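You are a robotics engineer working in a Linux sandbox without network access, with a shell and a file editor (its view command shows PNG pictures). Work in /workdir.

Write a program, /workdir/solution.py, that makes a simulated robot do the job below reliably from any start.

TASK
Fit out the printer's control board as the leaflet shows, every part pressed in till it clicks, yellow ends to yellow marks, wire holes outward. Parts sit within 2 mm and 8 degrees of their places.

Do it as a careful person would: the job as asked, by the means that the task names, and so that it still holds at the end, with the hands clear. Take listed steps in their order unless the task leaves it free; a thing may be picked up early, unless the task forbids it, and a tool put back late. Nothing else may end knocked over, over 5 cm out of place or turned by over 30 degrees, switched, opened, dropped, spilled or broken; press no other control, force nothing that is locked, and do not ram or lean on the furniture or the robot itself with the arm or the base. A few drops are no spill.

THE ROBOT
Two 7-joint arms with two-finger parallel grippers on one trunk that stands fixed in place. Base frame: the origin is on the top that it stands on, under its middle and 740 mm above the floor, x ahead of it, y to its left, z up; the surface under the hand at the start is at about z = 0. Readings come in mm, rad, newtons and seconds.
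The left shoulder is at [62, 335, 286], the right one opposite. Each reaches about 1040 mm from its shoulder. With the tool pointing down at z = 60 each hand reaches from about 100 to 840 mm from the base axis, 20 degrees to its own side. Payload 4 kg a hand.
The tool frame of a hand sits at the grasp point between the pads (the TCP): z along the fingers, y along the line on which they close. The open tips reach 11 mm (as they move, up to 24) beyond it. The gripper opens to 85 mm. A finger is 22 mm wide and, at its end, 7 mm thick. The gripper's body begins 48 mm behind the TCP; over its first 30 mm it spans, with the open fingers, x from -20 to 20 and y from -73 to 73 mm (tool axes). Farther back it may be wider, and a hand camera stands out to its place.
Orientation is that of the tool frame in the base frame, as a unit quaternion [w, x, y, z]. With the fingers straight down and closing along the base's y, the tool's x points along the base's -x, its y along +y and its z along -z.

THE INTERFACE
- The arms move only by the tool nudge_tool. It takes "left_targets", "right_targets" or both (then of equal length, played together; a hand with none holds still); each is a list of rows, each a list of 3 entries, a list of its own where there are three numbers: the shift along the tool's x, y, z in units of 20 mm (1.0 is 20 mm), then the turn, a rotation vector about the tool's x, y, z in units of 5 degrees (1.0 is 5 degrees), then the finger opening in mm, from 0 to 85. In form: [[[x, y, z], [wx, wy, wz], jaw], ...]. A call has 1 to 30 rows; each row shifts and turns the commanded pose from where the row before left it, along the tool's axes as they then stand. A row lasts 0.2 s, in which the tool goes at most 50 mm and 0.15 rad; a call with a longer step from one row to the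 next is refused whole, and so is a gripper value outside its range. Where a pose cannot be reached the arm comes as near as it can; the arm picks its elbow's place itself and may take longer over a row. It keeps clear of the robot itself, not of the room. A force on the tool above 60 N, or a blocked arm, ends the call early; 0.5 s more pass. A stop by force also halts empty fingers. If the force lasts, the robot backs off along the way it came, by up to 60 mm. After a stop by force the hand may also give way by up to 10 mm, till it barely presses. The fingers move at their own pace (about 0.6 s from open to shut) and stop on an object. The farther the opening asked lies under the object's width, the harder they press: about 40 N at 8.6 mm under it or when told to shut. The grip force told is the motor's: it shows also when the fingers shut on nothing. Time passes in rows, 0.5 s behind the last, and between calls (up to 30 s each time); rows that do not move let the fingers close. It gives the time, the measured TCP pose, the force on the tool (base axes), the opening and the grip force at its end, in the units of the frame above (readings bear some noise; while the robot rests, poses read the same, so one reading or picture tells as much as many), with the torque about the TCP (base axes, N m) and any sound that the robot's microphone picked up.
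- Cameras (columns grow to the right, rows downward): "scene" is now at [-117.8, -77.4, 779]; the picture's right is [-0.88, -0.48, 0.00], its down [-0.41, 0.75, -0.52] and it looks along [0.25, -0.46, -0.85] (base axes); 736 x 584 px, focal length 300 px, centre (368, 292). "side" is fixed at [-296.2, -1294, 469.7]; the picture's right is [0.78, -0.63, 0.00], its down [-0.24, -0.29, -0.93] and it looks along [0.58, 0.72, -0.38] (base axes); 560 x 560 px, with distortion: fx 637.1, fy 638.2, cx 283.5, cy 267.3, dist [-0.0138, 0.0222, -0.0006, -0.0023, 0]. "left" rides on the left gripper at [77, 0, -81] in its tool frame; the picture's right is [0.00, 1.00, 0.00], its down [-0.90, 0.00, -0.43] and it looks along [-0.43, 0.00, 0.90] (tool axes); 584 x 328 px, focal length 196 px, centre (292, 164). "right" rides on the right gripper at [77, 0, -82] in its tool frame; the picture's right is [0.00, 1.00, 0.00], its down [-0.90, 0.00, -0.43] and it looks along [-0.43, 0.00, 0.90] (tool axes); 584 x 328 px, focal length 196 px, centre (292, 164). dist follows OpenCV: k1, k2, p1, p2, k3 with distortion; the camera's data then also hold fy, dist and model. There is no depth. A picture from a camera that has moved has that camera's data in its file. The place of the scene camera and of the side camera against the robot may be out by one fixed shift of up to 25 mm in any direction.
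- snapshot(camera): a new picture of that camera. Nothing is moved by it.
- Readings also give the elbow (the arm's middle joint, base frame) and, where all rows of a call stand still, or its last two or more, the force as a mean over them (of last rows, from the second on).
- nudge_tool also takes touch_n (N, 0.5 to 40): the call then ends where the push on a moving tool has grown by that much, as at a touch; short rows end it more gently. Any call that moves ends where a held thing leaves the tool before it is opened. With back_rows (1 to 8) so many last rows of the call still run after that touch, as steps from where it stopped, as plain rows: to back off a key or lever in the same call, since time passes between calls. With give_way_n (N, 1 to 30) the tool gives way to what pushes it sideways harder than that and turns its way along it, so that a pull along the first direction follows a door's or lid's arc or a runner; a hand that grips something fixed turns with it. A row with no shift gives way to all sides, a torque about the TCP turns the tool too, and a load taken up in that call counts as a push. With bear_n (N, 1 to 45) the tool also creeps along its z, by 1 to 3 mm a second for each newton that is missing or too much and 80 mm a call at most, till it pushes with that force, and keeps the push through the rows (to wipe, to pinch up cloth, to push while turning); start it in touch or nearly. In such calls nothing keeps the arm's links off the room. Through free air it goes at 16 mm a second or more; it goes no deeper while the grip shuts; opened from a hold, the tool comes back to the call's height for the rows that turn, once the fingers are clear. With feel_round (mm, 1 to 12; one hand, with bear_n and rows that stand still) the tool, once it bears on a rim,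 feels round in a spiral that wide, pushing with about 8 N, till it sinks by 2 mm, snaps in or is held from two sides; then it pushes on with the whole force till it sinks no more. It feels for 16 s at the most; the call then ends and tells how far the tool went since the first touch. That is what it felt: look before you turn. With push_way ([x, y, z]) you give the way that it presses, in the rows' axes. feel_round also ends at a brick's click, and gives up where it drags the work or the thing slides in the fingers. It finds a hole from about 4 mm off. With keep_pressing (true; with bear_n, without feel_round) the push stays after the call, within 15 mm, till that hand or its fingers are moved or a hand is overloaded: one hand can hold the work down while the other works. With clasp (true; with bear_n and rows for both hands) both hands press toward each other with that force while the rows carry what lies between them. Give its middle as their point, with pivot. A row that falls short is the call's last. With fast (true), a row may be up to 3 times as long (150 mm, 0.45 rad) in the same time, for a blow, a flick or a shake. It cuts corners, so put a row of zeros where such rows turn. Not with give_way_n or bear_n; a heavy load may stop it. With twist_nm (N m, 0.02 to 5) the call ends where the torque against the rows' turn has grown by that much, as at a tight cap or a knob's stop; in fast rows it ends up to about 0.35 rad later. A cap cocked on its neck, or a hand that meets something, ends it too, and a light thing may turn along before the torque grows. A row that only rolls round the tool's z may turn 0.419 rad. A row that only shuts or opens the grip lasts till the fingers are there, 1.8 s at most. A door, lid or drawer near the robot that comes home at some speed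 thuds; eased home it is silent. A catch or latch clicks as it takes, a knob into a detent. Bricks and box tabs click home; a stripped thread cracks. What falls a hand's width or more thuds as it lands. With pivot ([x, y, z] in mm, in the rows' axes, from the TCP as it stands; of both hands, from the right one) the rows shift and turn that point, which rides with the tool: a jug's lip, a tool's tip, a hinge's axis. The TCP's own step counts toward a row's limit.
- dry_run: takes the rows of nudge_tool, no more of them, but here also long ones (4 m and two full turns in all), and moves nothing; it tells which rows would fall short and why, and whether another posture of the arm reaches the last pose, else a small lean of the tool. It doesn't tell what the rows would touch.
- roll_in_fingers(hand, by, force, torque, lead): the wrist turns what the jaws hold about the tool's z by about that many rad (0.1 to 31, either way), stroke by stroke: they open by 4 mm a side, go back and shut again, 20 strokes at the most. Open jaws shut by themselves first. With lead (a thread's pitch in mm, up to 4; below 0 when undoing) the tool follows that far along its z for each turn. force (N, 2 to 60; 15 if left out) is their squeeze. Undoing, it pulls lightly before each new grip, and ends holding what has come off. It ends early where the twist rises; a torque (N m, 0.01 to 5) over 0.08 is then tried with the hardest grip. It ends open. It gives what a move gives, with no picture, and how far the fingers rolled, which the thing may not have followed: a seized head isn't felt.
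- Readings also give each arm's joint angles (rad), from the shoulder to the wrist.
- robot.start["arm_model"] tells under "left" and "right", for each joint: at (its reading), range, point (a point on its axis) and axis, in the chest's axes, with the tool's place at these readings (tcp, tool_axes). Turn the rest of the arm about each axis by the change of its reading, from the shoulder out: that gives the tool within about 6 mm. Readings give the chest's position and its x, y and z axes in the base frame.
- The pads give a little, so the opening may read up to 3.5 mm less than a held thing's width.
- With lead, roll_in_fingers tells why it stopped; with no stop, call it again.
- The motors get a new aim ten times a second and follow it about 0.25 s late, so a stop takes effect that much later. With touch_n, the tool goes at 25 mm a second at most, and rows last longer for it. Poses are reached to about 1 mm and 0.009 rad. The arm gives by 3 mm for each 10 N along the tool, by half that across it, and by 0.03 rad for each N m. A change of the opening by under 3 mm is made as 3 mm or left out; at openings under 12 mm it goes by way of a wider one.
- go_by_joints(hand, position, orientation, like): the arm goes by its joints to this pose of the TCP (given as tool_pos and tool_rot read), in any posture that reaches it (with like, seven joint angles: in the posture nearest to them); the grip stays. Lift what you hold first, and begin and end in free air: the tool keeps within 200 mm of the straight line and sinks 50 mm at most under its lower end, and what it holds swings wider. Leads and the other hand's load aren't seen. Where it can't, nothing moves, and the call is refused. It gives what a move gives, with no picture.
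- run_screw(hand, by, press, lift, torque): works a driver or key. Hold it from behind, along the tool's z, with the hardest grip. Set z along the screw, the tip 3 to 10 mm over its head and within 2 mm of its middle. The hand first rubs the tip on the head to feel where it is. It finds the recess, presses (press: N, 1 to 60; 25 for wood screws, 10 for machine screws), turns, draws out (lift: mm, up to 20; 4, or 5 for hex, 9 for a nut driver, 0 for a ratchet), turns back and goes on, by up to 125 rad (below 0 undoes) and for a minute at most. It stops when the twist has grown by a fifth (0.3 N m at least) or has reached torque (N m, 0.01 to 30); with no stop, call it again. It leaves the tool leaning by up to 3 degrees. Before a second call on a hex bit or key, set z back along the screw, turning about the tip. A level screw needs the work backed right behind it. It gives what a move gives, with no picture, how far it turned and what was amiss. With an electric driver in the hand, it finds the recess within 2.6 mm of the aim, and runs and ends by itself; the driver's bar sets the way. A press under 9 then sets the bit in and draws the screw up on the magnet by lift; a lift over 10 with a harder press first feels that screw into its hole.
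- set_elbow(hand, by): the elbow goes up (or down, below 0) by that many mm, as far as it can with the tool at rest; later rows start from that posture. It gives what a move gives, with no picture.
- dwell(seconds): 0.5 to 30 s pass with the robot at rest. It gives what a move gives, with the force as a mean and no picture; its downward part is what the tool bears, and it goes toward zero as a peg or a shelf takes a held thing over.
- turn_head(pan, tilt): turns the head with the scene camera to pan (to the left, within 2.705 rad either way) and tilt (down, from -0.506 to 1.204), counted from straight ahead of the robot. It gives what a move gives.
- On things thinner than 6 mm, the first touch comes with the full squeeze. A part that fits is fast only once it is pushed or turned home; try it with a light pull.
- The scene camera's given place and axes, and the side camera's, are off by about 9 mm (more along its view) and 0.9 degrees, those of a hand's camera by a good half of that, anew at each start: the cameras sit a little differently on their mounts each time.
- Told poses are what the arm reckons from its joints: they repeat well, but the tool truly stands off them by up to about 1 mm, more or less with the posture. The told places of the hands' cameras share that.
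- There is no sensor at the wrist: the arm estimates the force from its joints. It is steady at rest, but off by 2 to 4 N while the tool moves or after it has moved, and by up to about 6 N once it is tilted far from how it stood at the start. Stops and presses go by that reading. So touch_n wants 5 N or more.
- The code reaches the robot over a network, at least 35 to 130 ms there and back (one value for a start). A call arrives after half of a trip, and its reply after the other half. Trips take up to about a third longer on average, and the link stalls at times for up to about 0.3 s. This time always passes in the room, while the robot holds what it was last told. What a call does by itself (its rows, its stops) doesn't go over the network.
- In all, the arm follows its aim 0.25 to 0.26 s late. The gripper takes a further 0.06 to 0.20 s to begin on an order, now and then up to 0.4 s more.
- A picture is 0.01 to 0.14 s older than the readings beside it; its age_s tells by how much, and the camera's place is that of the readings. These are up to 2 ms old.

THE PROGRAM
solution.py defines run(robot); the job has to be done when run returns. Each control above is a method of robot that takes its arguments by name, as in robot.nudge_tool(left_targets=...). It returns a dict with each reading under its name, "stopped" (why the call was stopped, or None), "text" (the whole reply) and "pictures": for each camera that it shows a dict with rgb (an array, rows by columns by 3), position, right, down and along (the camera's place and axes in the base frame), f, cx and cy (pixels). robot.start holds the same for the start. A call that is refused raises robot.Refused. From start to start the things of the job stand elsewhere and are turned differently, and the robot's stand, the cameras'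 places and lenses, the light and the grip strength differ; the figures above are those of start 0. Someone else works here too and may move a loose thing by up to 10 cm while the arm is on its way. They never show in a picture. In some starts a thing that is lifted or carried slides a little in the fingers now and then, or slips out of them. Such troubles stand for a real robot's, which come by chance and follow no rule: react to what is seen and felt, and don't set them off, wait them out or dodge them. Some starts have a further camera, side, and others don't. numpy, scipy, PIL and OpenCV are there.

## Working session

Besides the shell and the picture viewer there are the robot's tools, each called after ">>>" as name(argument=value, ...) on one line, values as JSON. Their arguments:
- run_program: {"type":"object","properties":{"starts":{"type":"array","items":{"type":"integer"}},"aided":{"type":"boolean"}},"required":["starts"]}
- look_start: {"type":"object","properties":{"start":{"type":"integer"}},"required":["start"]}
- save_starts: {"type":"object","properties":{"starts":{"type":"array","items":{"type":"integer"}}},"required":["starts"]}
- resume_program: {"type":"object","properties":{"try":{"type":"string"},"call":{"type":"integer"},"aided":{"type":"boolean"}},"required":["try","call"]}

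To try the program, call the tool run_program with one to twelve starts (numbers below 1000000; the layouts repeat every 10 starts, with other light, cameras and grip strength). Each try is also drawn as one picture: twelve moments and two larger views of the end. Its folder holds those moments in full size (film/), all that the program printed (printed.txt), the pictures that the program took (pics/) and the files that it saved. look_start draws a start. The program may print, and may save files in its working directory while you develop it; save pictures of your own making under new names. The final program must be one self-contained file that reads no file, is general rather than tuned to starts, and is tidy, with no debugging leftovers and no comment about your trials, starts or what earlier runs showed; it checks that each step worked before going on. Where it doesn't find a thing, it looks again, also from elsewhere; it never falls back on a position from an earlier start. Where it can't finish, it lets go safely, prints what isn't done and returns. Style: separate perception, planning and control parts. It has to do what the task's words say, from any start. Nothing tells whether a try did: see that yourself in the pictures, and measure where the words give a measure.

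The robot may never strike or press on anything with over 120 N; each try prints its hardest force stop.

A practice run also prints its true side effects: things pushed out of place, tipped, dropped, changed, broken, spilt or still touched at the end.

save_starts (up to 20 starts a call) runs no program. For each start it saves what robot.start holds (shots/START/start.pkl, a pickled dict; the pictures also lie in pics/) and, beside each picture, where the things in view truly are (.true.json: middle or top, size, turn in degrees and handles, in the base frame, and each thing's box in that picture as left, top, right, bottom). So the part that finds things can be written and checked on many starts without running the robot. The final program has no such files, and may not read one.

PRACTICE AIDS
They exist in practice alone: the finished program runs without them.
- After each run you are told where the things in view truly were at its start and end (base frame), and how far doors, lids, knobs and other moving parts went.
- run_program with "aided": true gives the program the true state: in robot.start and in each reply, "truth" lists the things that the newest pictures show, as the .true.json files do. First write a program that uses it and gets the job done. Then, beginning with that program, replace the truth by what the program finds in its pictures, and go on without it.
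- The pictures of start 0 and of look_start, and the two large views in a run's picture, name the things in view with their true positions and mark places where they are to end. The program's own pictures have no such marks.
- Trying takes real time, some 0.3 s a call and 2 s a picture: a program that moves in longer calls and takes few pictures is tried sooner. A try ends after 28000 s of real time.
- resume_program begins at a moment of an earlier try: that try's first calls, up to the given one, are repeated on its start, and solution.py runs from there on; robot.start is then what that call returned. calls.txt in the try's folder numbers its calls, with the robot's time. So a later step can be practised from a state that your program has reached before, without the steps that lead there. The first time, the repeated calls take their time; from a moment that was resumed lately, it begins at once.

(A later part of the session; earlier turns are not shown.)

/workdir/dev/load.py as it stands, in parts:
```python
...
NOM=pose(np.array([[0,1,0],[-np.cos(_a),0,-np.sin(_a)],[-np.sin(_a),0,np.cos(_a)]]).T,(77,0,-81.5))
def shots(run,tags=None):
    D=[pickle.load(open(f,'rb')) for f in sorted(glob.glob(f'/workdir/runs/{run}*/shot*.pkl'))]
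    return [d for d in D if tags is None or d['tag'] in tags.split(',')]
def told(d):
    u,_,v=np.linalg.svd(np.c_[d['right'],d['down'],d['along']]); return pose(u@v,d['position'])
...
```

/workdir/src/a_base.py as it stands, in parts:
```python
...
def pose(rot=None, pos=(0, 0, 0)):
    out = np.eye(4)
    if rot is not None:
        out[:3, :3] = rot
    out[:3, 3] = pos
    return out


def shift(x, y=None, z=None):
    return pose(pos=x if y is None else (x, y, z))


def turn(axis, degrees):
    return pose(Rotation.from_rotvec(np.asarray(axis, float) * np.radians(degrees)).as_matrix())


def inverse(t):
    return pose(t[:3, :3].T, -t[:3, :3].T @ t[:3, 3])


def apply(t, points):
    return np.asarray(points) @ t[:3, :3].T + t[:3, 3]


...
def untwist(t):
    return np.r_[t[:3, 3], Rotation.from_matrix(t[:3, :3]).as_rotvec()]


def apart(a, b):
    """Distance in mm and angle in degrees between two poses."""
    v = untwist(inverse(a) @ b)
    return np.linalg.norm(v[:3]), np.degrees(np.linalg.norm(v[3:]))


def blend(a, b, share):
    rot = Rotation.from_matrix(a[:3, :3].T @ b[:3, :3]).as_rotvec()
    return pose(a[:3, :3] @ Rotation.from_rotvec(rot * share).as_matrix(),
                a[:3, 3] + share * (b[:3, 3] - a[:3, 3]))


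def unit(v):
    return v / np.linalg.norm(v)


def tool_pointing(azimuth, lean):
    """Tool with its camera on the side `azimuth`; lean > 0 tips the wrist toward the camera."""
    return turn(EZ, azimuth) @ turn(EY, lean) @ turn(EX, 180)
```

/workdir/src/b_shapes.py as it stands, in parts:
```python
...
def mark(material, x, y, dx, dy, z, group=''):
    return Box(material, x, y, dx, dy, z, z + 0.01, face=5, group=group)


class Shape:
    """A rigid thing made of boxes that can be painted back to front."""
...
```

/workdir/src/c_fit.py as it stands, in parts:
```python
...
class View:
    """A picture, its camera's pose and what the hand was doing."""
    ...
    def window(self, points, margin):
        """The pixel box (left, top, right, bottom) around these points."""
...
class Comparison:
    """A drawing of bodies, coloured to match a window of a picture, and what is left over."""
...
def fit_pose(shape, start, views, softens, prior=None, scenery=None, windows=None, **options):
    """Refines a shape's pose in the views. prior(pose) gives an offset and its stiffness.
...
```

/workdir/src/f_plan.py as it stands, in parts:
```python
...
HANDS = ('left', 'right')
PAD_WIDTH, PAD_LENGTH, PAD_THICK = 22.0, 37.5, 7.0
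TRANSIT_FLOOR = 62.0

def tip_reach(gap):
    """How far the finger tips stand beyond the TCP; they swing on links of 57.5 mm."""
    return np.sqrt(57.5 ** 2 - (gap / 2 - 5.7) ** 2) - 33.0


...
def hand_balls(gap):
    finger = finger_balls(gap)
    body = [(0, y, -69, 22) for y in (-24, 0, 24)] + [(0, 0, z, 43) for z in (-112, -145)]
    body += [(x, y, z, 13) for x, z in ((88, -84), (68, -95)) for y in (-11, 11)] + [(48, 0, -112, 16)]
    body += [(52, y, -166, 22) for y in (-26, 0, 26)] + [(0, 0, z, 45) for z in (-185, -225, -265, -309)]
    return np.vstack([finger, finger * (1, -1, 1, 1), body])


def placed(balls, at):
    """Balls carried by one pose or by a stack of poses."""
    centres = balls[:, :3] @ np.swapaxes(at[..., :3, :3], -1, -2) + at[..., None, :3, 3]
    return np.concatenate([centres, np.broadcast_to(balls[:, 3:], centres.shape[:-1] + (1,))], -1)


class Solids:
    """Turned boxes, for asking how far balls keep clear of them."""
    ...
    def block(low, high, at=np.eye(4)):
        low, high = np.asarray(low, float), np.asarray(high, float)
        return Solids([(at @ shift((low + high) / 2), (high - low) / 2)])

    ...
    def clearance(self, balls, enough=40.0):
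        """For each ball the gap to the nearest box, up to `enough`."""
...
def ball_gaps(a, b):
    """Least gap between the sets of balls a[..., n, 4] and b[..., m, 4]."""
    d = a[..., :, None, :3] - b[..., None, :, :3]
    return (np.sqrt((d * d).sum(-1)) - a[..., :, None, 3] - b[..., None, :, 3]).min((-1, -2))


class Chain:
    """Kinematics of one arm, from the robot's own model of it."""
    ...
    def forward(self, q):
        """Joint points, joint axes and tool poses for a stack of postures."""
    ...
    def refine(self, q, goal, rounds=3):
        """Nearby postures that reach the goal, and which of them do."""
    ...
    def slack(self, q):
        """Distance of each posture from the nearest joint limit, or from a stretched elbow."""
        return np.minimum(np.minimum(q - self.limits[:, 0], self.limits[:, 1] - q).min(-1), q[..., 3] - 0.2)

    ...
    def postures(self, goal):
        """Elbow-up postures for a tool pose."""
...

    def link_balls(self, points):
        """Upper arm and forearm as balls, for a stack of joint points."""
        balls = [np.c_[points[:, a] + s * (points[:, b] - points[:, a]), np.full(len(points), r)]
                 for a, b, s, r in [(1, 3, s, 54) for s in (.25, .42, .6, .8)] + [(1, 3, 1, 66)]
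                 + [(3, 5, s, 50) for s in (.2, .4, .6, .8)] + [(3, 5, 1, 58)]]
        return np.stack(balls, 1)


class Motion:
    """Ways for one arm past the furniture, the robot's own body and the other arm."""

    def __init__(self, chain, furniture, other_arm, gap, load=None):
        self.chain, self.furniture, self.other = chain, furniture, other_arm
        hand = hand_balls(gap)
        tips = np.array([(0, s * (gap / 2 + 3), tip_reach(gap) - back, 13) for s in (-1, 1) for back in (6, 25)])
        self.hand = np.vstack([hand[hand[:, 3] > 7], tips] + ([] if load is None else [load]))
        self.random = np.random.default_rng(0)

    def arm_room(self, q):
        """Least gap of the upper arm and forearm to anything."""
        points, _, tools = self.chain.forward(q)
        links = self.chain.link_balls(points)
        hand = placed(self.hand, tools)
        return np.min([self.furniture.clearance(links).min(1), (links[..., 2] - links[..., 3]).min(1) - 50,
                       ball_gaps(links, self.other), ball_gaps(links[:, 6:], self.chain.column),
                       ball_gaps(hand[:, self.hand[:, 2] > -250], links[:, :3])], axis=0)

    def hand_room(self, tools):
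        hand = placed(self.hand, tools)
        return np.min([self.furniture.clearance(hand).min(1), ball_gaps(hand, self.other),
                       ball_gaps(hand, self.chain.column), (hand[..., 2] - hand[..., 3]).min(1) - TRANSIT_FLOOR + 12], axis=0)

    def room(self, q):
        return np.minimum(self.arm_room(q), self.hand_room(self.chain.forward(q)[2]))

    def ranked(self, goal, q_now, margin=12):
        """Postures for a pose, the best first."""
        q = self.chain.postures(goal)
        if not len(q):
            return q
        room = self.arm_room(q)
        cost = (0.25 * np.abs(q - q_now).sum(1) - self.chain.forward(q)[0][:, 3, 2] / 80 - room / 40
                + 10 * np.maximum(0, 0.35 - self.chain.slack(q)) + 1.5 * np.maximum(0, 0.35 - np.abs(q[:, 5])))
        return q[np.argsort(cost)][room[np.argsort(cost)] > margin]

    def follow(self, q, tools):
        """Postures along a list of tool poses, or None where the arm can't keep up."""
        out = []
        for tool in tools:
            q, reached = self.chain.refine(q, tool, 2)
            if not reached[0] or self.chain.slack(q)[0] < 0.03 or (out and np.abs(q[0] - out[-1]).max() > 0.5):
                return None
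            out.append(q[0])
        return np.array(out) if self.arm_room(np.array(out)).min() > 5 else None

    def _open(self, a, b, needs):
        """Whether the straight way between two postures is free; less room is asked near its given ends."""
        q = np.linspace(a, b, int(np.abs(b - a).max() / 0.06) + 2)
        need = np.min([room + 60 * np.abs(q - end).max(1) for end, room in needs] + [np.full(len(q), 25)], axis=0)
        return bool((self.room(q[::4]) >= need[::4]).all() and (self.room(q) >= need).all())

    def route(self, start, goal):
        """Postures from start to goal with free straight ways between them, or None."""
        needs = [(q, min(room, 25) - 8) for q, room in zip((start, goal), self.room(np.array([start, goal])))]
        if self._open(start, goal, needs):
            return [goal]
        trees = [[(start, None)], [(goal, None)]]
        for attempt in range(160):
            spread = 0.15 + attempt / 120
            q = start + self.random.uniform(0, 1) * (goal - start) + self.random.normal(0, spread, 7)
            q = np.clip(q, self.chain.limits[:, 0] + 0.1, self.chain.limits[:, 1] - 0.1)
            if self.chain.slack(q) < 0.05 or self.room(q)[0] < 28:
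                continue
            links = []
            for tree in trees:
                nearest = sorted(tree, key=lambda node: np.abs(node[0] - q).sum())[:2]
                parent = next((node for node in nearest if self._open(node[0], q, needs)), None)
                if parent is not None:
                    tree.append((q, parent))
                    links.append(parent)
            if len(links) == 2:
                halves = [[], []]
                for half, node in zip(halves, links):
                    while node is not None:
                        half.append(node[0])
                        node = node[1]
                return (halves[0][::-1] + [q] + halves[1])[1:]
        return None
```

```bash
cd /workdir; cat > src/b_things.py <<'EOF'


def pin_rows(y, length=6.0):
    boxes = []
    for side in (-y, y):
        boxes += [Box('black', 0, side, 20.3, 2.5, 0, 2.5)]
        boxes += [Box('pins', (i - 3.5) * 2.54, side, 0.64, 0.64, -length, 0) for i in range(8)]
    return boxes


def driver_shape(colour):
    return Shape([Box('purple', 0, 0, 20.3, 15.2, 2.5, 4.1), Box(colour, 2.5, 0, 14, 11, 4.1, 16),
                  Box('yellow', -7.7, 0, 4.5, 10, 4.1, 7)] + pin_rows(6.35))


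def radio_shape():
    return Shape([Box('navy', 0, 0, 26, 25, 2.5, 4.1), Box('metal', 2, 0, 18, 16, 4.1, 10, bevel=0.4),
                  Box('yellow', -10.5, 0, 4, 12, 4.1, 6)] + pin_rows(11))


def fuse_shape(colour):
    boxes = [Box(colour, 0, 0, 18.5, 4.3, 0, 11, bevel=0.3), Box(colour, 0, 0, 19, 5.6, 11, 13, bevel=0.3, group='cap')]
    for side in (-1, 1):
        boxes += [Box('metal', side * 4.6, 0, 5.2, 0.7, -6.5, 0, taper=(1, 0, 1)),
                  Box('any', 0, side * 2.155, 8, 0.01, 3, 8.5, face=2 + (side > 0))]
    return Shape(boxes)


def relay_shape():
    boxes = [Box('white', 0, 0, 19, 15.6, 0, 16, bevel=0.8)]
    for side in (-1, 1):
        boxes += [Box('metal', side * 6, 0, 0.8, 6, -6, 0, taper=(0, 1, 1)),
                  Box('any', 0, side * 7.805, 13, 0.01, 6, 10, face=2 + (side > 0))]
    return Shape(boxes)


def terminal_shape(colour, poles):
    width = 5.08 * poles
    boxes = [Box(colour, 0, 0, 13.6, width + 2.1, 0, 14, bevel=0.7),
             Box(colour, 0, 0, 6.7, width - 2, -8, 0, taper=(0.9, 0.9, 1.5), group='tongue')]
    for y in (np.arange(poles) - (poles - 1) / 2) * 5.08:
        boxes += [mark('any', 0, y, 3.6, 3.6, 14), Box('hole', -6.805, y, 0.01, 3.2, 2.9, 7.7, face=0)]
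    return Shape(boxes)


def board_shape():
    boxes = [Box('pcb', 0.2, 0, 123.5, 191.4, -1.6, 0), Box('any', -6.4, 0, 19, 19, 0, 1), mark('any', 8, 0, 6, 32, 0)]
    for y in (-60, -30, 0, 30, 60):
        boxes += [Box('black', 35.6, y, 23.2, 17.9, 0, 8.5, group=f'driver{y}'), mark('yellow', 21.5, y, 4.3, 16.1, 0, str(y)),
                  mark('any', 16.5, y, 3.6, 18, 0), mark('any', 52, y, 7, 10, 0), Box('any', 55, y - 15, 7, 7, 0, 7)]
        boxes += [mark('hole', 35.9, y + side, 18.5, 0.95, 8.5) for side in (-6.35, 6.35)]
    boxes += [Box('black', -4.1, -70, 23.8, 26.9, 0, 8.5, group='radio'), mark('yellow', -18.5, -70, 4.3, 16, 0)]
    boxes += [mark('hole', -4.1, -70 + side, 18.6, 0.95, 8.5) for side in (-11, 11)]
    boxes += [Box('black', -6, -30, 21.9, 17.9, 0, 8, group='relay'), mark('any', -20.5, -30, 5, 18, 0)]
    boxes += [mark('hole', -6 + side, -30, 0.95, 6.2, 8) for side in (-6, 6)]
    for y, colour in ((30, 'yellow'), (54, 'blue'), (78, 'red')):
        boxes += [Box('black', -4.1, y, 21.6, 9, 0, 8.9, group=colour), mark(colour, -20.2, y, 6.5, 15.1, 0, 'label'),
                  mark('any', -20.2, y, 3, 10, 0.01)]
        boxes += [mark('hole', -4.1 + side, y, 5.3, 0.9, 8.9) for side in (-4.6, 4.6)]
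    for y, colour, width in ((-62, 'green', 13.3), (-22, 'green', 13.3), (22, 'orange', 23.4), (66, 'orange', 23.4)):
        boxes += [Box(colour, -48, y, 12, width, 0, 10, group=str(y)), mark('hole', -48, y, 7.05, width - 5.1, 10, str(y)),
                  mark('any', -58, y, 4, 22, 0)]
    for side in (-1, 1):
        boxes += [Box('black', 35.9, side * 84.1, 11.6, 6.5, 0, 9, group=f'post{side}')]
        boxes += [Box('any', x, side * 91, 6, 6, 0, 2) for x in (-58, 58)]
    return Shape(boxes)


BOARD = board_shape()
EOF
cat > src/h_control.py <<'EOF'


# ======================================================================================
# Control: moving an arm
# ======================================================================================

class Trouble(Exception):
    """A step did not go as planned."""


class Arm:
    """One arm: its readings, its camera and its plain moves."""

    def __init__(self, robot, readings, hand):
        self.robot, self.readings, self.hand = robot, readings, hand
        self.chain = Chain(robot.start['arm_model'][hand], np.array(readings['chest position']))
        self.jaw = min(85.0, self.gap)
        self.load = None
        self.mount_error, self.blur = np.eye(4), 0.7

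    def _reading(self, name):
        return np.array(self.readings[f'{self.hand}_{name}'], float)

    @property
    def tool(self):
        w, x, y, z = self._reading('tool_rot')
        return pose(Rotation.from_quat([x, y, z, w]).as_matrix(), self._reading('tool_pos'))

    @property
    def joints(self):
        return self._reading('joint angles')

    @property
    def gap(self):
        return float(self._reading('finger_gap'))

    @property
    def force(self):
        return self._reading('wrist_force')

    def balls(self):
        """The whole arm as balls."""
        hand = hand_balls(self.gap)
        links = self.chain.link_balls(self.chain.forward(self.joints)[0])[0]
        return np.vstack([self.chain.column, links, placed(hand[hand[:, 3] > 7], self.tool)])

    def _call(self, control, **arguments):
        try:
            reply = getattr(self.robot, control)(**arguments)
        except self.robot.Refused as refusal:
            raise Trouble(f'{control} was refused: {refusal}') from None
        self.readings.update(reply)
        return reply

    def run_rows(self, steps, **options):
        """Steps are poses, each relative to the one before."""
        rows = [[(v[:3] / 20).tolist(), (np.degrees(v[3:]) / 5).tolist(), float(self.jaw)] for v in map(untwist, steps)]
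        return self._call('nudge_tool', **{f'{self.hand}_targets': rows}, **options)

    def follow(self, tools, **options):
        """Goes through the poses, one row each."""
        for i in range(0, len(tools), 30):
            part = [tools[i - 1] if i else self.tool] + list(tools[i:i + 30])
            reply = self.run_rows([inverse(a) @ b for a, b in zip(part, part[1:])], **options)
            if reply['stopped']:
                break
        return reply

    def line(self, goal, step=45.0, **options):
        return self.follow(straight(self.tool, goal, step), **options)

    def settle_at(self, goal, within=0.12):
        """Takes out what is left of the way to a pose."""
        for _ in range(3):
            mm, degrees = apart(self.tool, goal)
            if mm < within and degrees < 2 * within:
                break
            self.line(goal, 10)

    def swing(self, postures):
        """Goes through the postures by the joints, in steps short enough to be taken straight."""
        for goal in postures:
            start = self.joints
            for q in self.chain.split(start, goal):
                tool = self.chain.forward(q)[2][0]
                x, y, z, w = Rotation.from_matrix(tool[:3, :3]).as_quat().tolist()
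                reply = self._call('go_by_joints', hand=self.hand, position=tool[:3, 3].tolist(),
                                   orientation=[w, x, y, z], like=q.tolist())
                if reply['stopped']:
                    raise Trouble(f'the {self.hand} arm was stopped: {reply["stopped"]}')

    def open_to(self, gap, rows=2):
        self.jaw = float(np.clip(gap, 0, 85))
        return self.run_rows([np.eye(4)] * rows)

    def look(self):
        picture = self.robot.snapshot(camera=self.hand)['pictures'][self.hand]
        return view_of(picture, self)
EOF
python3 - <<'EOF'
import re
p='/workdir/src/a_base.py';s=open(p).read()
s=s.replace('''def unit(v):''','''def straight(a, b, step=45.0):
    """Poses along the straight way from a to b, `step` mm or its like in turn apart."""
    mm, degrees = apart(a, b)
    count = int(max(mm, degrees * 5.6) / step) + 1
    return [blend(a, b, (i + 1) / count) for i in range(count)]


def unit(v):''')
open(p,'w').write(s)
p='/workdir/src/f_plan.py';s=open(p).read()
s=s.replace('''    def link_balls(self, points):''','''    def split(self, start, goal):
        """Postures on the straight way in joint space, between which the tool strays little."""
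        q = np.linspace(start, goal, 9)
        at = self.forward(q)[0][:, 7]
        stray = np.linalg.norm(at - np.linspace(at[0], at[-1], 9), axis=1).max()
        if stray < 110 and at[:, 2].min() > at[[0, -1], 2].min() - 25 and np.abs(goal - start).max() < 2.6:
            return [goal]
        return self.split(start, q[4]) + self.split(q[4], goal)

    def link_balls(self, points):''')
open(p,'w').write(s)
EOF
cat > dev/t_plan.py <<'EOF'
from load import *
st=pickle.load(open('/workdir/shots/0/start.pkl','rb'))
ch={h:Chain(st['arm_model'][h],np.array(st['chest position'])) for h in HANDS}
for h in HANDS:
    q=np.array(st[h+'_joint angles']);print(ch[h].forward(q)[2][0][:3],st[h+'_tool_pos'],ch[h].limits.T)
c=ch['right'];q0=np.array(st['right_joint angles'])
F=Solids.block((400,-650,0),(650,-200,265))
M=Motion(c,F,ch['left'].column,85)
for az in range(0,360,45):
    t=time.time();G=shift(245,-480,120)@tool_pointing(az,0);r=M.ranked(G,q0);t1=time.time()
    ro=M.route(q0,r[0]) if len(r) else None
    print(az,len(r),r[:1],round(t1-t,3),None if ro is None else len(ro),round(time.time()-t1,3),M.follow(q0,straight(c.forward(q0)[2][0],G)) is not None)
EOF
cd dev; python3 t_plan.py
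```

```text
[[ -1.    -0.     0.   460.3 ]
 [ -0.     1.    -0.   -18.27]
 [ -0.    -0.    -1.   359.61]] [459.7, -18.2, 359.2] [[-3.05 -2.2  -3.05  0.03 -3.05 -2.04 -3.05]
 [ 3.05  2.2   3.05  2.53  3.05  2.04  3.05]]
[[  -1.     -0.      0.    206.65]
 [  -0.      1.     -0.   -782.21]
 [  -0.     -0.     -1.    272.08]] [206.4, -781.7, 272.3] [[-3.05 -2.2  -3.05  0.03 -3.05 -2.04 -3.05]
 [ 3.05  2.2   3.05  2.53  3.05  2.04  3.05]]
0 29 [[-0.69  0.18  0.    2.42 -0.    0.54  0.69]] 0.004 1 0.005 True
45 27 [[-0.69  0.18  0.    2.42 -0.    0.54  1.47]] 0.003 1 0.006 False
90 27 [[-0.69  0.18  0.    2.42 -0.    0.54  2.26]] 0.003 1 0.007 False
135 28 [[ 0.11  0.25  0.96  2.44 -0.37  0.59 -2.78]] 0.003 1 0.004 False
180 29 [[-0.69  0.18  0.    2.42 -0.    0.54 -2.45]] 0.003 1 0.003 True
225 27 [[-0.69  0.18  0.    2.42 -0.    0.54 -1.67]] 0.003 1 0.003 True
270 27 [[-0.69  0.18  0.    2.42 -0.    0.54 -0.88]] 0.003 1 0.003 True
315 29 [[-0.69  0.18  0.    2.42 -0.    0.54 -0.1 ]] 0.003 1 0.004 True
```

```bash
cd /workdir/dev; cat > t_off.py <<'EOF'
from load import *
for run in('005_start0','005_start3','005_start6','006','007'):
  for h in HANDS:
    E=[]
    for d in shots(run):
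        if d['hand']!=h: continue
        w,x,y,z=d['state'][h+'_tool_rot'];T=pose(Rotation.from_quat([x,y,z,w]).as_matrix(),d['state'][h+'_tool_pos'])
        T2=told(d)@inverse(NOM);E.append(np.r_[T2[:3,3]-T[:3,3],np.degrees(untwist(inverse(T)@T2)[3:])])
    if E: E=np.array(E);print(run,h,len(E),E.mean(0),E.std(0))
print(d['state'],d['position'],d['right'])
EOF
python3 t_off.py
```

```text
005_start0 left 3 [-0.21  0.12 -0.06  0.02  0.01 -0.03] [0.11 0.25 0.17 0.02 0.06 0.07]
005_start0 right 5 [ 0.26  0.75 -0.5   0.02  0.01  0.01] [0.22 0.18 0.11 0.03 0.05 0.06]
005_start3 left 5 [ 0.36  0.48 -0.   -0.03  0.    0.02] [0.08 0.12 0.16 0.03 0.04 0.05]
005_start3 right 3 [ 1.08  0.1  -0.28  0.01  0.04  0.01] [0.19 0.13 0.02 0.05 0.02 0.04]
005_start6 left 3 [-0.48 -0.02  0.   -0.04 -0.01  0.01] [0.05 0.02 0.08 0.01 0.05 0.02]
005_start6 right 5 [-0.6   1.25 -0.32 -0.05 -0.    0.02] [0.05 0.16 0.15 0.08 0.04 0.04]
006 left 17 [-0.31  0.48  0.02  0.01  0.04 -0.01] [0.2  0.19 0.16 0.08 0.08 0.04]
006 right 21 [ 0.42  1.05 -0.47 -0.02  0.04 -0.01] [0.23 0.37 0.4  0.08 0.07 0.05]
007 right 19 [ 0.34  0.83 -0.41 -0.02  0.05 -0.01] [0.2  0.21 0.23 0.05 0.05 0.03]
{'stopped': None, 't': 198.7, 'left_tool_pos': [330.3, 329.7, 349.4], 'left_tool_rot': [0.0, 0.003, 1.0, 0.002], 'left_wrist_force': [0.2, -0.8, 0.0], 'left_moment': [0.22, 0.2, -0.21], 'left_finger_gap': 20.3, 'left_grip_force': 0.0, 'left_joint angles': [1.461, -0.363, 1.051, 1.838, 0.318, 1.496, 2.683], 'left_elbow': [53.1, 474.1, 680.9], 'right_tool_pos': [44.9, -553.5, 22.1], 'right_tool_rot': [-0.127, 0.697, 0.694, 0.124], 'right_wrist_force': [-0.4, 1.2, 1.5], 'right_moment': [-0.27, 0.07, 0.03], 'right_finger_gap': 85.0, 'right_grip_force': 0.0, 'right_joint angles': [-1.168, 0.737, 0.623, 2.262, -0.548, 0.7,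 -2.484], 'right_elbow': [166.1, -594.9, 595.2], 'chest position': [0.1, 0.1, 285.7], 'chest axes': [[1.0, 0.0, 0.0], [0.0, 1.0, 0.0], [0.0, 0.0, 1.0]], 'head pan, tilt': [-1.072, 1.019], "right joints allow a turn about the tool's z of": [1.571, -6.283], "left joints allow a turn about the tool's z of": [1.222, -6.109], 'left_mean force': [0.46, 0.39, -0.28], 'right_mean force': [0.48, -0.1, 1.41], 'stops so far': '8, the hardest at 78 N', 'stopped in row 3 (right hand)': 'the force on the tool passed its limit at 60 N (the readings are from after the stop); the commanded pose is now the measured one', 'stopped in row 4 (right hand)': 'the force on the tool passed its limit at 72 N (the readings are from after the stop); the commanded pose is now the measured one', 'stopped in row 2 (right hand)': 'the force on the tool passed its limit at 60 N (the readings are from after the stop); the commanded pose is now the measured one'} [  46.2 -509.1  125. ] [ 1.   -0.   -0.01]
```

```bash
cd /workdir; python3 - <<'EOF'
p='/workdir/src/f_plan.py';s=open(p).read()
i=s.index('class Motion:')
s=s[:i]+'''class Motion:
    """Ways for one arm past the furniture, the things on the bench, the robot's body and the other arm."""

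    def __init__(self, chain, furniture, clutter, other_arm, gap, load=None):
        self.chain, self.furniture, self.clutter, self.other = chain, furniture, clutter, other_arm
        hand = hand_balls(gap)
        tips = np.array([(x, s * (gap / 2 + 3.5), tip_reach(gap) - back, 8)
                         for x in (-6, 6) for s in (-1, 1) for back in (4, 16, 30)])
        self.hand = np.vstack([hand[hand[:, 3] > 7], tips] + ([] if load is None else [load]))
        self.random = np.random.default_rng(0)

    def arm_room(self, q):
        """Least gap of the upper arm and forearm to anything."""
        points, _, tools = self.chain.forward(q)
        links = self.chain.link_balls(points)
        hand = placed(self.hand[self.hand[:, 2] > -250], tools)
        return np.min([self.furniture.clearance(links).min(1), (links[..., 2] - links[..., 3]).min(1) - 50,
                       ball_gaps(links, self.other), ball_gaps(links[:, 6:], self.chain.column),
                       ball_gaps(hand, links[:, :3])], axis=0)

    def hand_room(self, tools, low=False):
        """Least gap of the hand; unless it works `low`, it has to stay above all that lies on the bench."""
        hand = placed(self.hand, np.asarray(tools))
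        height = (hand[..., 2] - hand[..., 3]).min(1)
        below = np.minimum(height, self.clutter.clearance(hand).min(1)) if low else height - CLUTTER_TOP
        return np.min([self.furniture.clearance(hand).min(1), ball_gaps(hand, self.other),
                       ball_gaps(hand, self.chain.column), below], axis=0)

    def room(self, q):
        return np.minimum(self.arm_room(q), self.hand_room(self.chain.forward(q)[2]))

    def ranked(self, goal, q_now, margin=10):
        """Postures for a pose, the best first."""
        q = self.chain.postures(goal)
        if not len(q):
            return q
        room = self.arm_room(q)
        cost = (0.25 * np.abs(q - q_now).sum(1) - self.chain.forward(q)[0][:, 3, 2] / 80 - room / 40
                + 10 * np.maximum(0, 0.35 - self.chain.slack(q)) + 1.5 * np.maximum(0, 0.35 - np.abs(q[:, 5])))
        return q[np.argsort(cost)][room[np.argsort(cost)] > margin]

    def follow(self, q, tools):
        """The posture at the end of a list of tool poses, or None where the arm can't keep up."""
        out = [q]
        for tool in tools:
            q, reached = self.chain.refine(q, tool)
            if not reached[0] or self.chain.slack(q)[0] < 0.03 or np.abs(q[0] - out[-1]).max() > 0.6:
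                return None
            out.append(q[0])
        return out[-1] if self.arm_room(np.array(out[1:])).min() > 3 else None

    def line_free(self, a, b, margin=10):
        """Whether the hand can go straight from a to b, never much nearer to things than at its ends."""
        tools = np.array([a] + straight(a, b, 8))
        room = self.hand_room(tools, low=True)
        away = 2.5 * np.arange(len(tools))
        need = np.minimum(margin, np.minimum(room[0] - 1.5 + away, room[-1] - 1.5 + away[::-1]))
        return bool((room >= need).all())

    def way_out(self, tool, q):
        """A pose above the clutter that the hand reaches in a straight line, with its posture."""
        if self.hand_room([tool])[0] > 18:
            return tool, q
        ways = [EZ, unit(EZ - tool[:3, 2]), -tool[:3, 2]]
        ways += [unit(EZ + slope * turn(EZ, a)[:3, 0]) for slope in (0.5, 1.5) for a in range(0, 360, 45)]
        lengths = np.arange(10, 190, 10)
        for need in (22, 12):
            for way in ways:
                ends = np.array([shift(way * length) @ tool for length in lengths])
                free = ends[self.hand_room(ends) > need]
                if len(free) and self.line_free(tool, free[0]):
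                    end = self.follow(q, straight(tool, free[0]))
                    if end is not None:
                        return free[0], end
        return None

    def plan(self, tool, q, goal):
        """Legs from here to the goal: ('line', pose) or ('swing', postures). None if there is no way."""
        mm, degrees = apart(tool, goal)
        if mm < 160 and degrees < 50 and self.line_free(tool, goal):
            end = self.follow(q, straight(tool, goal))
            if end is not None and (self.chain.slack(end) > 0.15 or mm + degrees < 40):
                return [('line', goal)]
        leave = self.way_out(tool, q)
        for posture in self.ranked(goal, q)[:6] if leave else ():
            arrive = self.way_out(goal, posture)
            route = arrive and self.route(leave[1], arrive[1])
            if route:
                return [('line', leave[0])] * (leave[0] is not tool) + [('swing', route), ('line', goal)]
        return None

'''+s[s.index('    def _open(self'):]
s=s.replace('TRANSIT_FLOOR = 62.0','CLUTTER_TOP = 62.0')
open(p,'w').write(s)
p='/workdir/src/h_control.py';s=open(p).read()
s=s[:s.index('    def look(self)')]+'''    def look(self):
        """A new picture; the camera's told pose is the finer reading of where the hand is."""
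        picture = self.robot.snapshot(camera=self.hand)['pictures'][self.hand]
        left, _, right = np.linalg.svd(np.c_[picture['right'], picture['down'], picture['along']])
        tool = pose(left @ right, picture['position']) @ inverse(CAMERA_MOUNT)
        self.reading_offsets.append(self.tool[:3, 3] - tool[:3, 3])
        tool = shift(np.median(self.reading_offsets, axis=0)) @ tool
        return self.camera.view(picture, tool, self.gap)
'''
s=s.replace("self.mount_error, self.blur = np.eye(4), 0.7","self.camera = HandCamera(hand)\n        self.reading_offsets = []")
open(p,'w').write(s)
EOF
cat > src/d_camera.py <<'EOF'


CAMERA_MOUNT = shift(77, 0, -81.5) @ turn(EY, -25.5) @ turn(EZ, 90)


class HandCamera:
    """What has been found out about a hand's camera."""

    def __init__(self, hand):
        self.hand, self.mount, self.blur = hand, CAMERA_MOUNT.copy(), 0.6

    def view(self, picture, tool, gap):
        rgb = np.asarray(picture['rgb'])
        hsv = cv2.cvtColor(rgb[:190], cv2.COLOR_RGB2HSV)
        grey = np.median(rgb[:190][(hsv[..., 1] < 45) & (hsv[..., 2] > 60) & (hsv[..., 2] < 170)], axis=0)
        free = np.ones(rgb.shape[:2], np.float32)
        free[190:] = 0
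        return View(rgb / np.float32(grey), tool @ self.mount, picture['f'],
                    np.array([picture['cx'], picture['cy']]) - 0.5, self.blur, tool, gap, self.hand, free)

    def aimed(self, target, distance, azimuth, lean, ray=12.0):
        """Tool pose that has the target so far from the camera, `ray` degrees off the tool's z."""
        tool = tool_pointing(azimuth, lean)
        spot = self.mount[:3, 3] + distance * turn(EY, -ray)[:3, 2]
        return shift(target - apply(tool, spot)) @ tool
EOF
cat > dev/ex.py <<'EOF'
"""experiment helpers on top of the real library"""
import sys; sys.path.insert(0,'/workdir/dev')
from load import *
TRUTH=pickle.load(open('/workdir/dev/truth.pkl','rb'))
def post():
    return Solids.block((-52,-52,0),(52,52,45))+Solids.block((-112,-36,74),(76,36,100))+Solids.block((-22,-22,0),(22,22,900))
def furn(s,extra=()):
    F=post()
    for t in TRUTH[s%10]+list(extra):
        at=shift(t['centre'][0],t['centre'][1],0)@turn(EZ,t['yaw']);a,b,c=np.array(t['size'])/(2,2,1)
        if t['name']=='thing': F+=Solids.block((-a,-b,0),(a,b,c),at)
        if t['name']=='leaflet':
            for k in range(12): F+=Solids.block((-a,-b+k*14,0),(a,b,(k+1)*c/12),at)
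    return F
class Lab:
    def __init__(s,robot,start,board,extra=()):
        s.r=robot;s.rd=dict(robot.start)
        if 'arm_model' not in robot.start: robot.start['arm_model']=pickle.load(open('/workdir/shots/0/start.pkl','rb'))['arm_model']
        s.arm={h:Arm(robot,s.rd,h) for h in HANDS};s.F=furn(start,extra);s.board=board;s.n=0
        s.C=Solids.block((-75,-110,-26),(75,110,10),board)
        for t in TRUTH[start%10]:
            at=shift(t['centre'][0],t['centre'][1],0)@turn(EZ,t['yaw']);a,b,c=np.array(t['size'])/(2,2,1)
            if t['name'] in('parts holder','scrap tray'): s.C+=Solids.block((-a,-b,0),(a,b,c),at)
            elif t['name']=='fan bridge': s.C+=Solids.block((-a,-22,0),(a,22,40),at)
            elif t['name'] not in('thing','leaflet'): s.C+=Solids.block((-14,-14,0),(14,14,t['foot_top_z'][1]),at)
    def motion(s,h):
        a=s.arm[h];o=s.arm[HANDS[h=='left']]
        return Motion(a.chain,s.F,s.C,o.balls(),a.gap,a.load)
    def go(s,h,goal,need=6):
        a=s.arm[h];m=s.motion(h)
        if m.hand_room([goal],low=True)[0]<need: print('no room',goal[:3,3]);return False
        legs=m.plan(a.tool,a.joints,goal)
        if legs is None: print('no way',goal[:3,3]);return False
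        for k,x in legs:
            if k=='swing': a.swing(x)
            else:
                r=a.line(x)
                if r['stopped']: raise Trouble(r['stopped'])
        e=apart(a.tool,goal)
        if e[0]>2: print('short',e,[k for k,_ in legs],a.joints)
        return e[0]<2
    def snap(s,h,tag):
        a=s.arm[h];v=a.look();s.n+=1
        pickle.dump((tag,{**v.__dict__,'rgb':v.rgb.astype('f2'),'free':None}),open(f'v{s.n:03d}.pkl','wb'));return v
    def around(s,h,target,tag,views):
        V=[]
        for az,lean,dist in views:
            if s.go(h,s.arm[h].camera.aimed(np.array(target,float),dist,az,lean)): V.append(s.snap(h,tag))
        return V
def log(a,tag=''):
    t=a.readings['text'];print(tag,'pos',a.tool[:3,3],'F',a.force,'M',a._reading('moment'),'gap',a.gap,a._reading('grip_force'),a.readings['stopped'],[l for l in t.split('\n') if 'sound' in l or 'click' in l or 'felt' in l or 'feel' in l],flush=True)
def views(run,tags=None):
    out=[]
    for f in sorted(glob.glob(f'/workdir/runs/{run}*/v*.pkl')):
        tag,d=pickle.load(open(f,'rb'))
        if tags is None or tag in tags.split(','):
            d['rgb']=d['rgb'].astype('f');v=View(**d);v.tag=tag;v.free=np.ones(v.rgb.shape[:2],'f');v.free[190:]=0;out.append(v)
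    return out
def rest(shape,R,xy):
    T=pose(R);p=apply(T,shape.corners.reshape(-1,3));c=apply(T,shape.outline.mean(0))
    return shift(xy[0]-c[0],xy[1]-c[1],-p[:,2].min())@T
def locate(S,V,xy,Rs,step=30,r=19):
    W=[v.window(np.r_[xy,8]+r*(2*CORNER_BITS-1),0) for v in V];o=[]
    for R in Rs:
        for a in range(0,360,step):
            T=rest(S,(turn(EZ,a)@R)[:3,:3],xy)
            o.append((sum(Comparison(v,w,[(S,T)],1.5,1,true_colours=True).cost() for v,w in zip(V[:3],W)),T))
    o.sort(key=lambda o:o[0]);res=[]
    for _,T in o[:4]:
        T,_,c=fit_pose(S,T,V,[2.5,1.5,.7],true_colours=True,windows=W);res.append((sum(x.cost() for x in c),T))
    res.sort(key=lambda o:o[0]);T=fit_pose(S,res[0][1],V,[0])[0]
    print('located',[round(r[0]) for r in res],apply(T,S.outline.mean(0)),np.degrees(untwist(T)[3:]))
    return T
def pic(v): return (np.clip(v.rgb/2.2,0,1)**.8*255).astype('u1')[...,::-1]
EOF
cat > solution.py <<'EOF'
import sys; sys.path.insert(0,'/workdir/dev')
from ex import *
def run(robot):
    B=shift(245.8,-479.6,25.5)
    L=Lab(robot,0,B,[dict(name='thing',centre=[545,-900,83],size=[249,190,165],yaw=90),dict(name='thing',centre=[545,0,83],size=[249,190,165],yaw=90)])
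    h='right';a=L.arm[h];a.camera.mount=CAMERA_MOUNT@np.load('/workdir/dev/corr0r.npy');a.camera.blur=.45
    print(apart(CAMERA_MOUNT,NOM))
    # the gripper from the side
    L.go(h,shift(300,-500,300)@tool_pointing(180,0))
    L.go('left',shift(280,-130,230)@tool_pointing(0,0))
    if L.go(h,a.camera.aimed(np.array([300,-130,300.]),230,90,-100)):
        L.snap(h,'grip'); L.arm['left'].open_to(15,4); L.snap(h,'grip')
        L.go('left',shift(280,-130,230)@tool_pointing(90,0)); L.snap(h,'grip'); L.arm['left'].open_to(85,4); L.snap(h,'grip')
    L.go('left',shift(300,330,350)@tool_pointing(180,0))
    L.around(h,(383,-822,16),'bridge',[(180,0,150),(180,15,170),(180,-25,150),(120,0,160),(-120,0,160),(90,-20,160),(0,-30,170),(0,-15,170)])
    L.around(h,(408,-408,11),'drvup',[(180,0,130),(180,15,130),(130,0,130),(230,0,130),(90,-10,130),(0,-25,140)])
    L.around(h,(424,-365,7),'drv',[(180,0,125),(180,15,125),(130,0,125),(230,0,125),(90,-10,130),(0,-25,140)])
    L.around(h,(333,-113,7),'extr',[(180,20,115),(90,20,115),(-90,20,115),(135,10,115),(-135,10,115),(-90,-15,125),(0,0,125)])
    L.around(h,(92,-133,8),'relay',[(0,20,115),(-45,20,115),(-90,20,115),(-135,10,115),(45,10,115),(0,-15,125)])
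    V=L.around(h,(45,-510,8),'radio',[(0,20,135),(-45,20,115),(-90,20,115),(-135,20,115),(180,10,125),(-90,-15,125)])
    locate(radio_shape(),V,(45,-510),[np.eye(4)])
EOF
```

```text
(no output)
```

>>> run_program(starts=[0])

```text
start 0: the program crashed; ended at 28 s after 10 calls; force stops 0; side effects: none; picture: runs/008_start0/film.png
truly, at the start (base frame, mm): stepper driver middle [417.0, -192.0, 7.0], turned 49.0 degrees; stepper driver middle [424.0, -365.0, 7.0], turned 24.0 degrees; stepper driver middle [408.0, -408.0, 11.0], turned 83.0 degrees; stepper driver middle [322.0, -328.0, 11.0], turned 50.0 degrees; extruder driver middle [333.0, -113.0, 7.0], turned -85.0 degrees; blade fuse middle [375.0, -690.0, 3.0], turned 108.0 degrees; blade fuse middle [358.0, -499.0, 3.0], turned -17.0 degrees; blade fuse middle [181.0, -902.0, 3.0], turned -89.0 degrees; wide terminal block middle [367.0, -305.0, 7.0], turned -101.0 degrees; wide terminal block middle [89.0, -889.0, 7.0], turned 110.0 degrees; narrow terminal block middle [114.0, -608.0, 6.0], turned 147.0 degrees; narrow terminal block middle [346.0, -608.0, 6.0], turned 30.0 degrees; plug-in relay middle [92.0, -133.0, 8.0], turned -164.0 degrees; radio module middle [45.0, -510.0, 8.0], turned 140.0 degrees; fan bridge middle [383.0, -822.0, 16.0], turned -95.0 degrees; parts holder middle [220.0, -720.0, 7.0], turned -90.0 degrees
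truly, at the end (base frame, mm): stepper driver middle [417.0, -192.0, 7.0], turned 49.0 degrees; stepper driver middle [424.0, -365.0, 7.0], turned 24.0 degrees; stepper driver middle [408.0, -408.0, 11.0], turned 83.0 degrees; stepper driver middle [322.0, -328.0, 11.0], turned 50.0 degrees; extruder driver middle [333.0, -113.0, 7.0], turned -85.0 degrees; blade fuse middle [375.0, -690.0, 3.0], turned 108.0 degrees; blade fuse middle [358.0, -499.0, 3.0], turned -17.0 degrees; blade fuse middle [181.0, -902.0, 3.0], turned -89.0 degrees; wide terminal block middle [367.0, -305.0, 7.0], turned -101.0 degrees; wide terminal block middle [89.0, -889.0, 7.0], turned 110.0 degrees; narrow terminal block middle [114.0, -608.0, 6.0], turned 147.0 degrees; narrow terminal block middle [346.0, -608.0, 6.0], turned 30.0 degrees; plug-in relay middle [92.0, -133.0, 8.0], turned -164.0 degrees; radio module middle [45.0, -510.0, 8.0], turned 140.0 degrees; fan bridge middle [383.0, -822.0, 16.0], turned -95.0 degrees; leaflet middle [549.0, -432.0, 133.0], turned -87.0 degrees
(np.float64(0.0), np.float64(1.3061919260024481e-14))
Traceback (most recent call last):
  File "solution.py", line 11, in run
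    if L.go(h,a.camera.aimed(np.array([300,-130,300.]),230,90,-100)):
       ~~~~^^^^^^^^^^^^^^^^^^^^^^^^^^^^^^^^^^^^^^^^^^^^^^^^^^^^^^^^^
  File "/workdir/dev/ex.py", line 35, in go
    if k=='swing': a.swing(x)
                   ~~~~~~~^^^
  File "/workdir/src/h_control.py", line 88, in swing
    reply = self._call('go_by_joints', hand=self.hand, position=tool[:3, 3].tolist(),
  File "/workdir/src/h_control.py", line 52, in _call
    raise Trouble(f'{control} was refused: {refusal}') from None
load.Trouble: go_by_joints was refused: it found no way there; nothing moved
```

```bash
cd /workdir; cat >> dev/ex.py <<'EOF'
def _logged(f):
    def g(self,control,**kw):
        fh=open('mycalls.txt','a');q0=self.joints;t0=time.time()
        try: r=f(self,control,**kw)
        except Trouble as e:
            print(control,self.hand,'REFUSED',e,'from',q0,self.tool[:3,3],{k:np.round(v,2) for k,v in kw.items() if 'targets' not in k},file=fh);raise
        print(control,self.hand,f'{time.time()-t0:.1f}s t={r["t"]}',self.tool[:3,3],'q',self.joints,'F',self.force,'gap',self.gap,r['stopped'],{k:np.round(v,2) if k!='hand' else v for k,v in kw.items() if k not in('hand','position','orientation') and 'targets' not in k},file=fh)
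        return r
    return g
Arm._call=_logged(Arm._call)
EOF
sed -i "s/{k:np.round(v,2) for k,v in kw.items() if 'targets' not in k}/{k:np.round(v,2) for k,v in kw.items() if 'targets' not in k and k!='hand'}/" dev/ex.py
python3 - <<'EOF'
p='/workdir/dev/ex.py';s=open(p).read()
s=s.replace("""            if k=='swing': a.swing(x)
""","""            if k=='swing':
                try: a.swing(x)
                except Trouble as e: print(e,goal[:3,3]);return False
""")
open(p,'w').write(s)
EOF
```

```text
(no output)
```

>>> run_program(starts=[0])

```text
start 0: the program ran to its end; ended at 119 s after 65 calls; force stops 0; side effects: none; picture: runs/009_start0/film.png
truly, at the start (base frame, mm): stepper driver middle [417.0, -192.0, 7.0], turned 49.0 degrees; stepper driver middle [424.0, -365.0, 7.0], turned 24.0 degrees; stepper driver middle [408.0, -408.0, 11.0], turned 83.0 degrees; stepper driver middle [322.0, -328.0, 11.0], turned 50.0 degrees; extruder driver middle [333.0, -113.0, 7.0], turned -85.0 degrees; blade fuse middle [375.0, -690.0, 3.0], turned 108.0 degrees; blade fuse middle [358.0, -499.0, 3.0], turned -17.0 degrees; blade fuse middle [181.0, -902.0, 3.0], turned -89.0 degrees; wide terminal block middle [367.0, -305.0, 7.0], turned -101.0 degrees; wide terminal block middle [89.0, -889.0, 7.0], turned 110.0 degrees; narrow terminal block middle [114.0, -608.0, 6.0], turned 147.0 degrees; narrow terminal block middle [346.0, -608.0, 6.0], turned 30.0 degrees; plug-in relay middle [92.0, -133.0, 8.0], turned -164.0 degrees; radio module middle [45.0, -510.0, 8.0], turned 140.0 degrees; fan bridge middle [383.0, -822.0, 16.0], turned -95.0 degrees; parts holder middle [220.0, -720.0, 7.0], turned -90.0 degrees
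truly, at the end (base frame, mm): stepper driver middle [417.0, -192.0, 7.0], turned 49.0 degrees; stepper driver middle [424.0, -365.0, 7.0], turned 24.0 degrees; stepper driver middle [408.0, -408.0, 11.0], turned 83.0 degrees; stepper driver middle [322.0, -328.0, 11.0], turned 50.0 degrees; extruder driver middle [333.0, -113.0, 7.0], turned -85.0 degrees; blade fuse middle [375.0, -690.0, 3.0], turned 108.0 degrees; blade fuse middle [358.0, -499.0, 3.0], turned -17.0 degrees; blade fuse middle [181.0, -902.0, 3.0], turned -89.0 degrees; wide terminal block middle [367.0, -305.0, 7.0], turned -101.0 degrees; wide terminal block middle [89.0, -889.0, 7.0], turned 110.0 degrees; narrow terminal block middle [114.0, -608.0, 6.0], turned 147.0 degrees; narrow terminal block middle [346.0, -608.0, 6.0], turned 30.0 degrees; plug-in relay middle [92.0, -133.0, 8.0], turned -164.0 degrees; radio module middle [45.0, -510.0, 8.0], turned 140.0 degrees; fan bridge middle [383.0, -822.0, 16.0], turned -95.0 degrees; parts holder middle [220.0, -240.0, 7.0], turned -90.0 degrees
(np.float64(0.0), np.float64(1.3061919260024481e-14))
go_by_joints was refused: it found no way there; nothing moved [ 299.85 -258.84  245.29]
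no room [ 431.13 -822.15   74.13]
no room [ 451.19 -822.15   48.35]
no room [ 405.9  -861.96   83.92]
no room [ 406.16 -782.19   83.92]
no room [ 382.85 -888.51   64.07]
no room [ 460.29 -408.15   49.57]
no room [ 448.53 -408.15   61.79]
no room [ 441.5  -448.15   49.57]
no room [ 441.73 -368.04   49.57]
no room [ 407.85 -466.2    39.91]
no room [ 342.06 -407.85   33.6 ]
no room [ 477.33 -365.15   40.68]
no room [ 466.8  -365.15   53.34]
no room [ 458.17 -405.95   40.68]
no room [ 458.39 -324.24   40.68]
no room [ 423.85 -423.2    35.91]
no room [ 358.06 -364.85   29.6 ]
no way [  48.11 -132.85   49.41]
no way [  61.07 -101.86   49.41]
no way [ 92.15 -89.11  49.41]
no room [127.76 -97.45  41.16]
no way [  56.24 -168.55   41.16]
no way [  31.77 -132.85   26.73]
no way [  11.7  -509.85   66.37]
no way [  14.07 -478.86   49.41]
no way [  45.15 -466.11   49.41]
no way [  76.14 -479.07   49.41]
no way [  91.67 -510.15   50.43]
no room [  45.15 -449.77   26.73]
located [0, 0, 0, 0] [  45. -510.    8.] [0. 0. 0.]
```

```bash
cd /workdir; cut -c1-230 runs/009_start0/mycalls.txt | head -24; grep REFUSED runs/009_start0/mycalls.txt | cut -c1-330
```

```text
go_by_joints right 2.0s t=3.0 [ 300.5 -499.4  299.9] q [-0.57 -0.02  0.06  1.9  -0.    1.25 -2.52] F [ 0.2 -0.7 -0.3] gap 85.0 None {'like': array([-0.62, -0.01,  0.  ,  1.9 ,  0.  ,  1.26, -2.52])}
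nudge_tool right 0.5s t=3.7 [ 299.6 -500.9  300.1] q [-0.56 -0.01  0.05  1.9   0.    1.26 -2.52] F [-0.3 -0.7  0.9] gap 85.0 None {}
go_by_joints left 3.7s t=9.6 [377.9 -91.1 294.1] q [ 0.66  0.59 -0.5   1.15  0.28  1.46  0.46] F [ 0.2  0.2 -1. ] gap 85.0 None {'like': array([ 0.65,  0.59, -0.52,  1.16,  0.29,  1.46,  0.45])}
go_by_joints left 4.0s t=15.4 [ 279.6 -130.4  230.2] q [ 0.88  0.58 -0.41  1.37  0.23  1.24 -1.31] F [ 2.4 -0.7  0.4] gap 85.0 None {'like': array([ 0.86,  0.58, -0.44,  1.37,  0.25,  1.24, -1.32])}
nudge_tool left 0.7s t=16.1 [ 280.6 -129.5  229.9] q [ 0.88  0.57 -0.41  1.38  0.23  1.23 -1.31] F [-1.3 -0.3 -0.2] gap 85.0 None {}
go_by_joints right 2.3s t=19.5 [ 451.  -790.4  357.1] q [-0.68  0.22  0.09  1.79  0.61  0.35 -1.87] F [-1.3 -1.2 -0.1] gap 85.0 None {'like': array([-0.72,  0.22,  0.04,  1.79,  0.62,  0.36, -1.88])}
go_by_joints right 2.2s t=22.9 [ 611.5 -786.   390.8] q [-0.88  0.45  0.03  1.7   1.23 -0.54 -1.22] F [-2.5 -2.1 -0.1] gap 85.0 None {'like': array([-0.88,  0.45,  0.03,  1.69,  1.25, -0.54, -1.24])}
go_by_joints right 1.5s t=24.9 [ 396.5 -710.7  225. ] q [-0.96  0.27  0.12  2.17  1.67 -0.39 -0.78] F [ 0.2 -1.9  1.2] gap 85.0 None {'like': array([-0.97,  0.27,  0.1 ,  2.16,  1.68, -0.38, -0.8 ])}
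go_by_joints right 1.8s t=27.5 [ 425.8 -417.3  129.8] q [-0.86  0.64  0.06  2.18  2.01 -1.04 -0.37] F [-0.6 -1.8  1.2] gap 85.0 None {'like': array([-0.87,  0.65,  0.06,  2.18,  2.01, -1.04, -0.36])}
go_by_joints right REFUSED go_by_joints was refused: it found no way there; nothing moved from [-0.86  0.64  0.06  2.18  2.01 -1.04 -0.37] [ 425.8 -417.3  129.8] {'position': array([ 299.85, -258.84,  245.29]), 'orientation': arra
go_by_joints left 2.4s t=31.1 [387.8 179.2 354.7] q [-0.23  0.1  -0.64  1.62 -0.02  1.37 -1.97] F [-0.1 -0.6 -1.7] gap 85.0 None {'like': array([-0.24,  0.11, -0.66,  1.62, -0.02,  1.37, -1.98])}
go_by_joints left 1.4s t=34.7 [300.1 329.9 350.1] q [-1.35 -0.35 -0.91  1.85 -0.27  1.51 -2.65] F [ 0.3 -0.2 -0.1] gap 85.0 None {'like': array([-1.36, -0.35, -0.91,  1.85, -0.27,  1.51, -2.65])}
nudge_tool left 0.3s t=35.4 [300.3 329.9 350.2] q [-1.35 -0.35 -0.91  1.85 -0.27  1.51 -2.65] F [-0.2  0.9 -0.9] gap 85.0 None {}
go_by_joints right 1.8s t=39.0 [ 442.4 -797.1  249.7] q [-1.07  0.64  0.24  1.38  2.25 -1.19  0.53] F [-2.1  1.1 -0.1] gap 85.0 None {'like': array([-1.07,  0.64,  0.23,  1.38,  2.26, -1.19,  0.52])}
go_by_joints right 0.8s t=40.0 [ 313.7 -920.9  340.3] q [-1.18  0.54  0.4   1.25  2.31 -1.16  0.49] F [-1.1 -0.9  0. ] gap 85.0 None {'like': array([-1.2 ,  0.53,  0.35,  1.25,  2.34, -1.15,  0.48])}
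go_by_joints right 1.9s t=43.6 [ 405.1 -822.2  102.7] q [-0.88  0.81  0.37  1.39  2.51 -0.96  1.49] F [-0.6 -0.4 -0.2] gap 85.0 None {'like': array([-0.88,  0.81,  0.36,  1.39,  2.52, -0.95,  1.48])}
nudge_tool right 0.4s t=44.4 [ 406.  -821.8  102.4] q [-0.87  0.81  0.37  1.39  2.51 -0.95  1.49] F [-0.9 -1.1  1.2] gap 85.0 None {}
go_by_joints right 1.7s t=48.4 [  139.9 -1053.8   420.9] q [-1.3   0.61  0.61  0.93  2.39 -1.13  0.41] F [-0.5 -1.2  0.5] gap 85.0 None {'like': array([-1.32,  0.61,  0.54,  0.92,  2.44, -1.12,  0.4 ])}
go_by_joints right 1.0s t=50.3 [ 311.9 -957.1  282.5] q [-1.2   0.69  0.43  1.17  2.24 -1.18  0.02] F [-1.3 -0.8  0.8] gap 85.0 None {'like': array([-1.22,  0.69,  0.39,  1.16,  2.27, -1.17,  0.  ])}
go_by_joints right 2.2s t=54.0 [ 305.8 -822.1  101.2] q [-1.12  0.77  0.43  1.65  2.11 -1.   -1.02] F [-2.1 -1.   0.4] gap 85.0 None {'like': array([-1.15,  0.76,  0.39,  1.65,  2.13, -0.98, -1.03])}
nudge_tool right 0.5s t=54.7 [ 306.5 -821.6   62. ] q [-1.16  0.83  0.38  1.67  2.05 -0.94 -0.94] F [-1.5 -0.1  0.7] gap 85.0 None {}
nudge_tool right 0.5s t=55.7 [ 319.1 -821.5   78.7] q [-0.89  0.81  0.57  1.56  2.31 -0.96 -1.32] F [-0.8  1.2  0.3] gap 85.0 None {}
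nudge_tool right 0.4s t=56.7 [ 320.6 -821.8  109.6] q [-0.87  0.77  0.6   1.54  2.34 -1.02 -1.36] F [-0.8 -0.3 -0.2] gap 85.0 None {}
go_by_joints right 1.4s t=60.5 [ 568.5 -575.7  486. ] q [-0.15 -0.04  0.46  1.91  2.01 -0.33 -0.27] F [-2.2 -2.2 -1.5] gap 85.0 None {'like': array([-0.08, -0.04,  0.53,  1.91,  2.02, -0.33, -0.27])}
go_by_joints right REFUSED go_by_joints was refused: it found no way there; nothing moved from [-0.86  0.64  0.06  2.18  2.01 -1.04 -0.37] [ 425.8 -417.3  129.8] {'position': array([ 299.85, -258.84,  245.29]), 'orientation': array([-0.54,  0.45,  0.45,  0.54]), 'like': array([-0.77,  1.02,  0.  ,  2.2 ,  2.35, -1.69,  0.06])}
```

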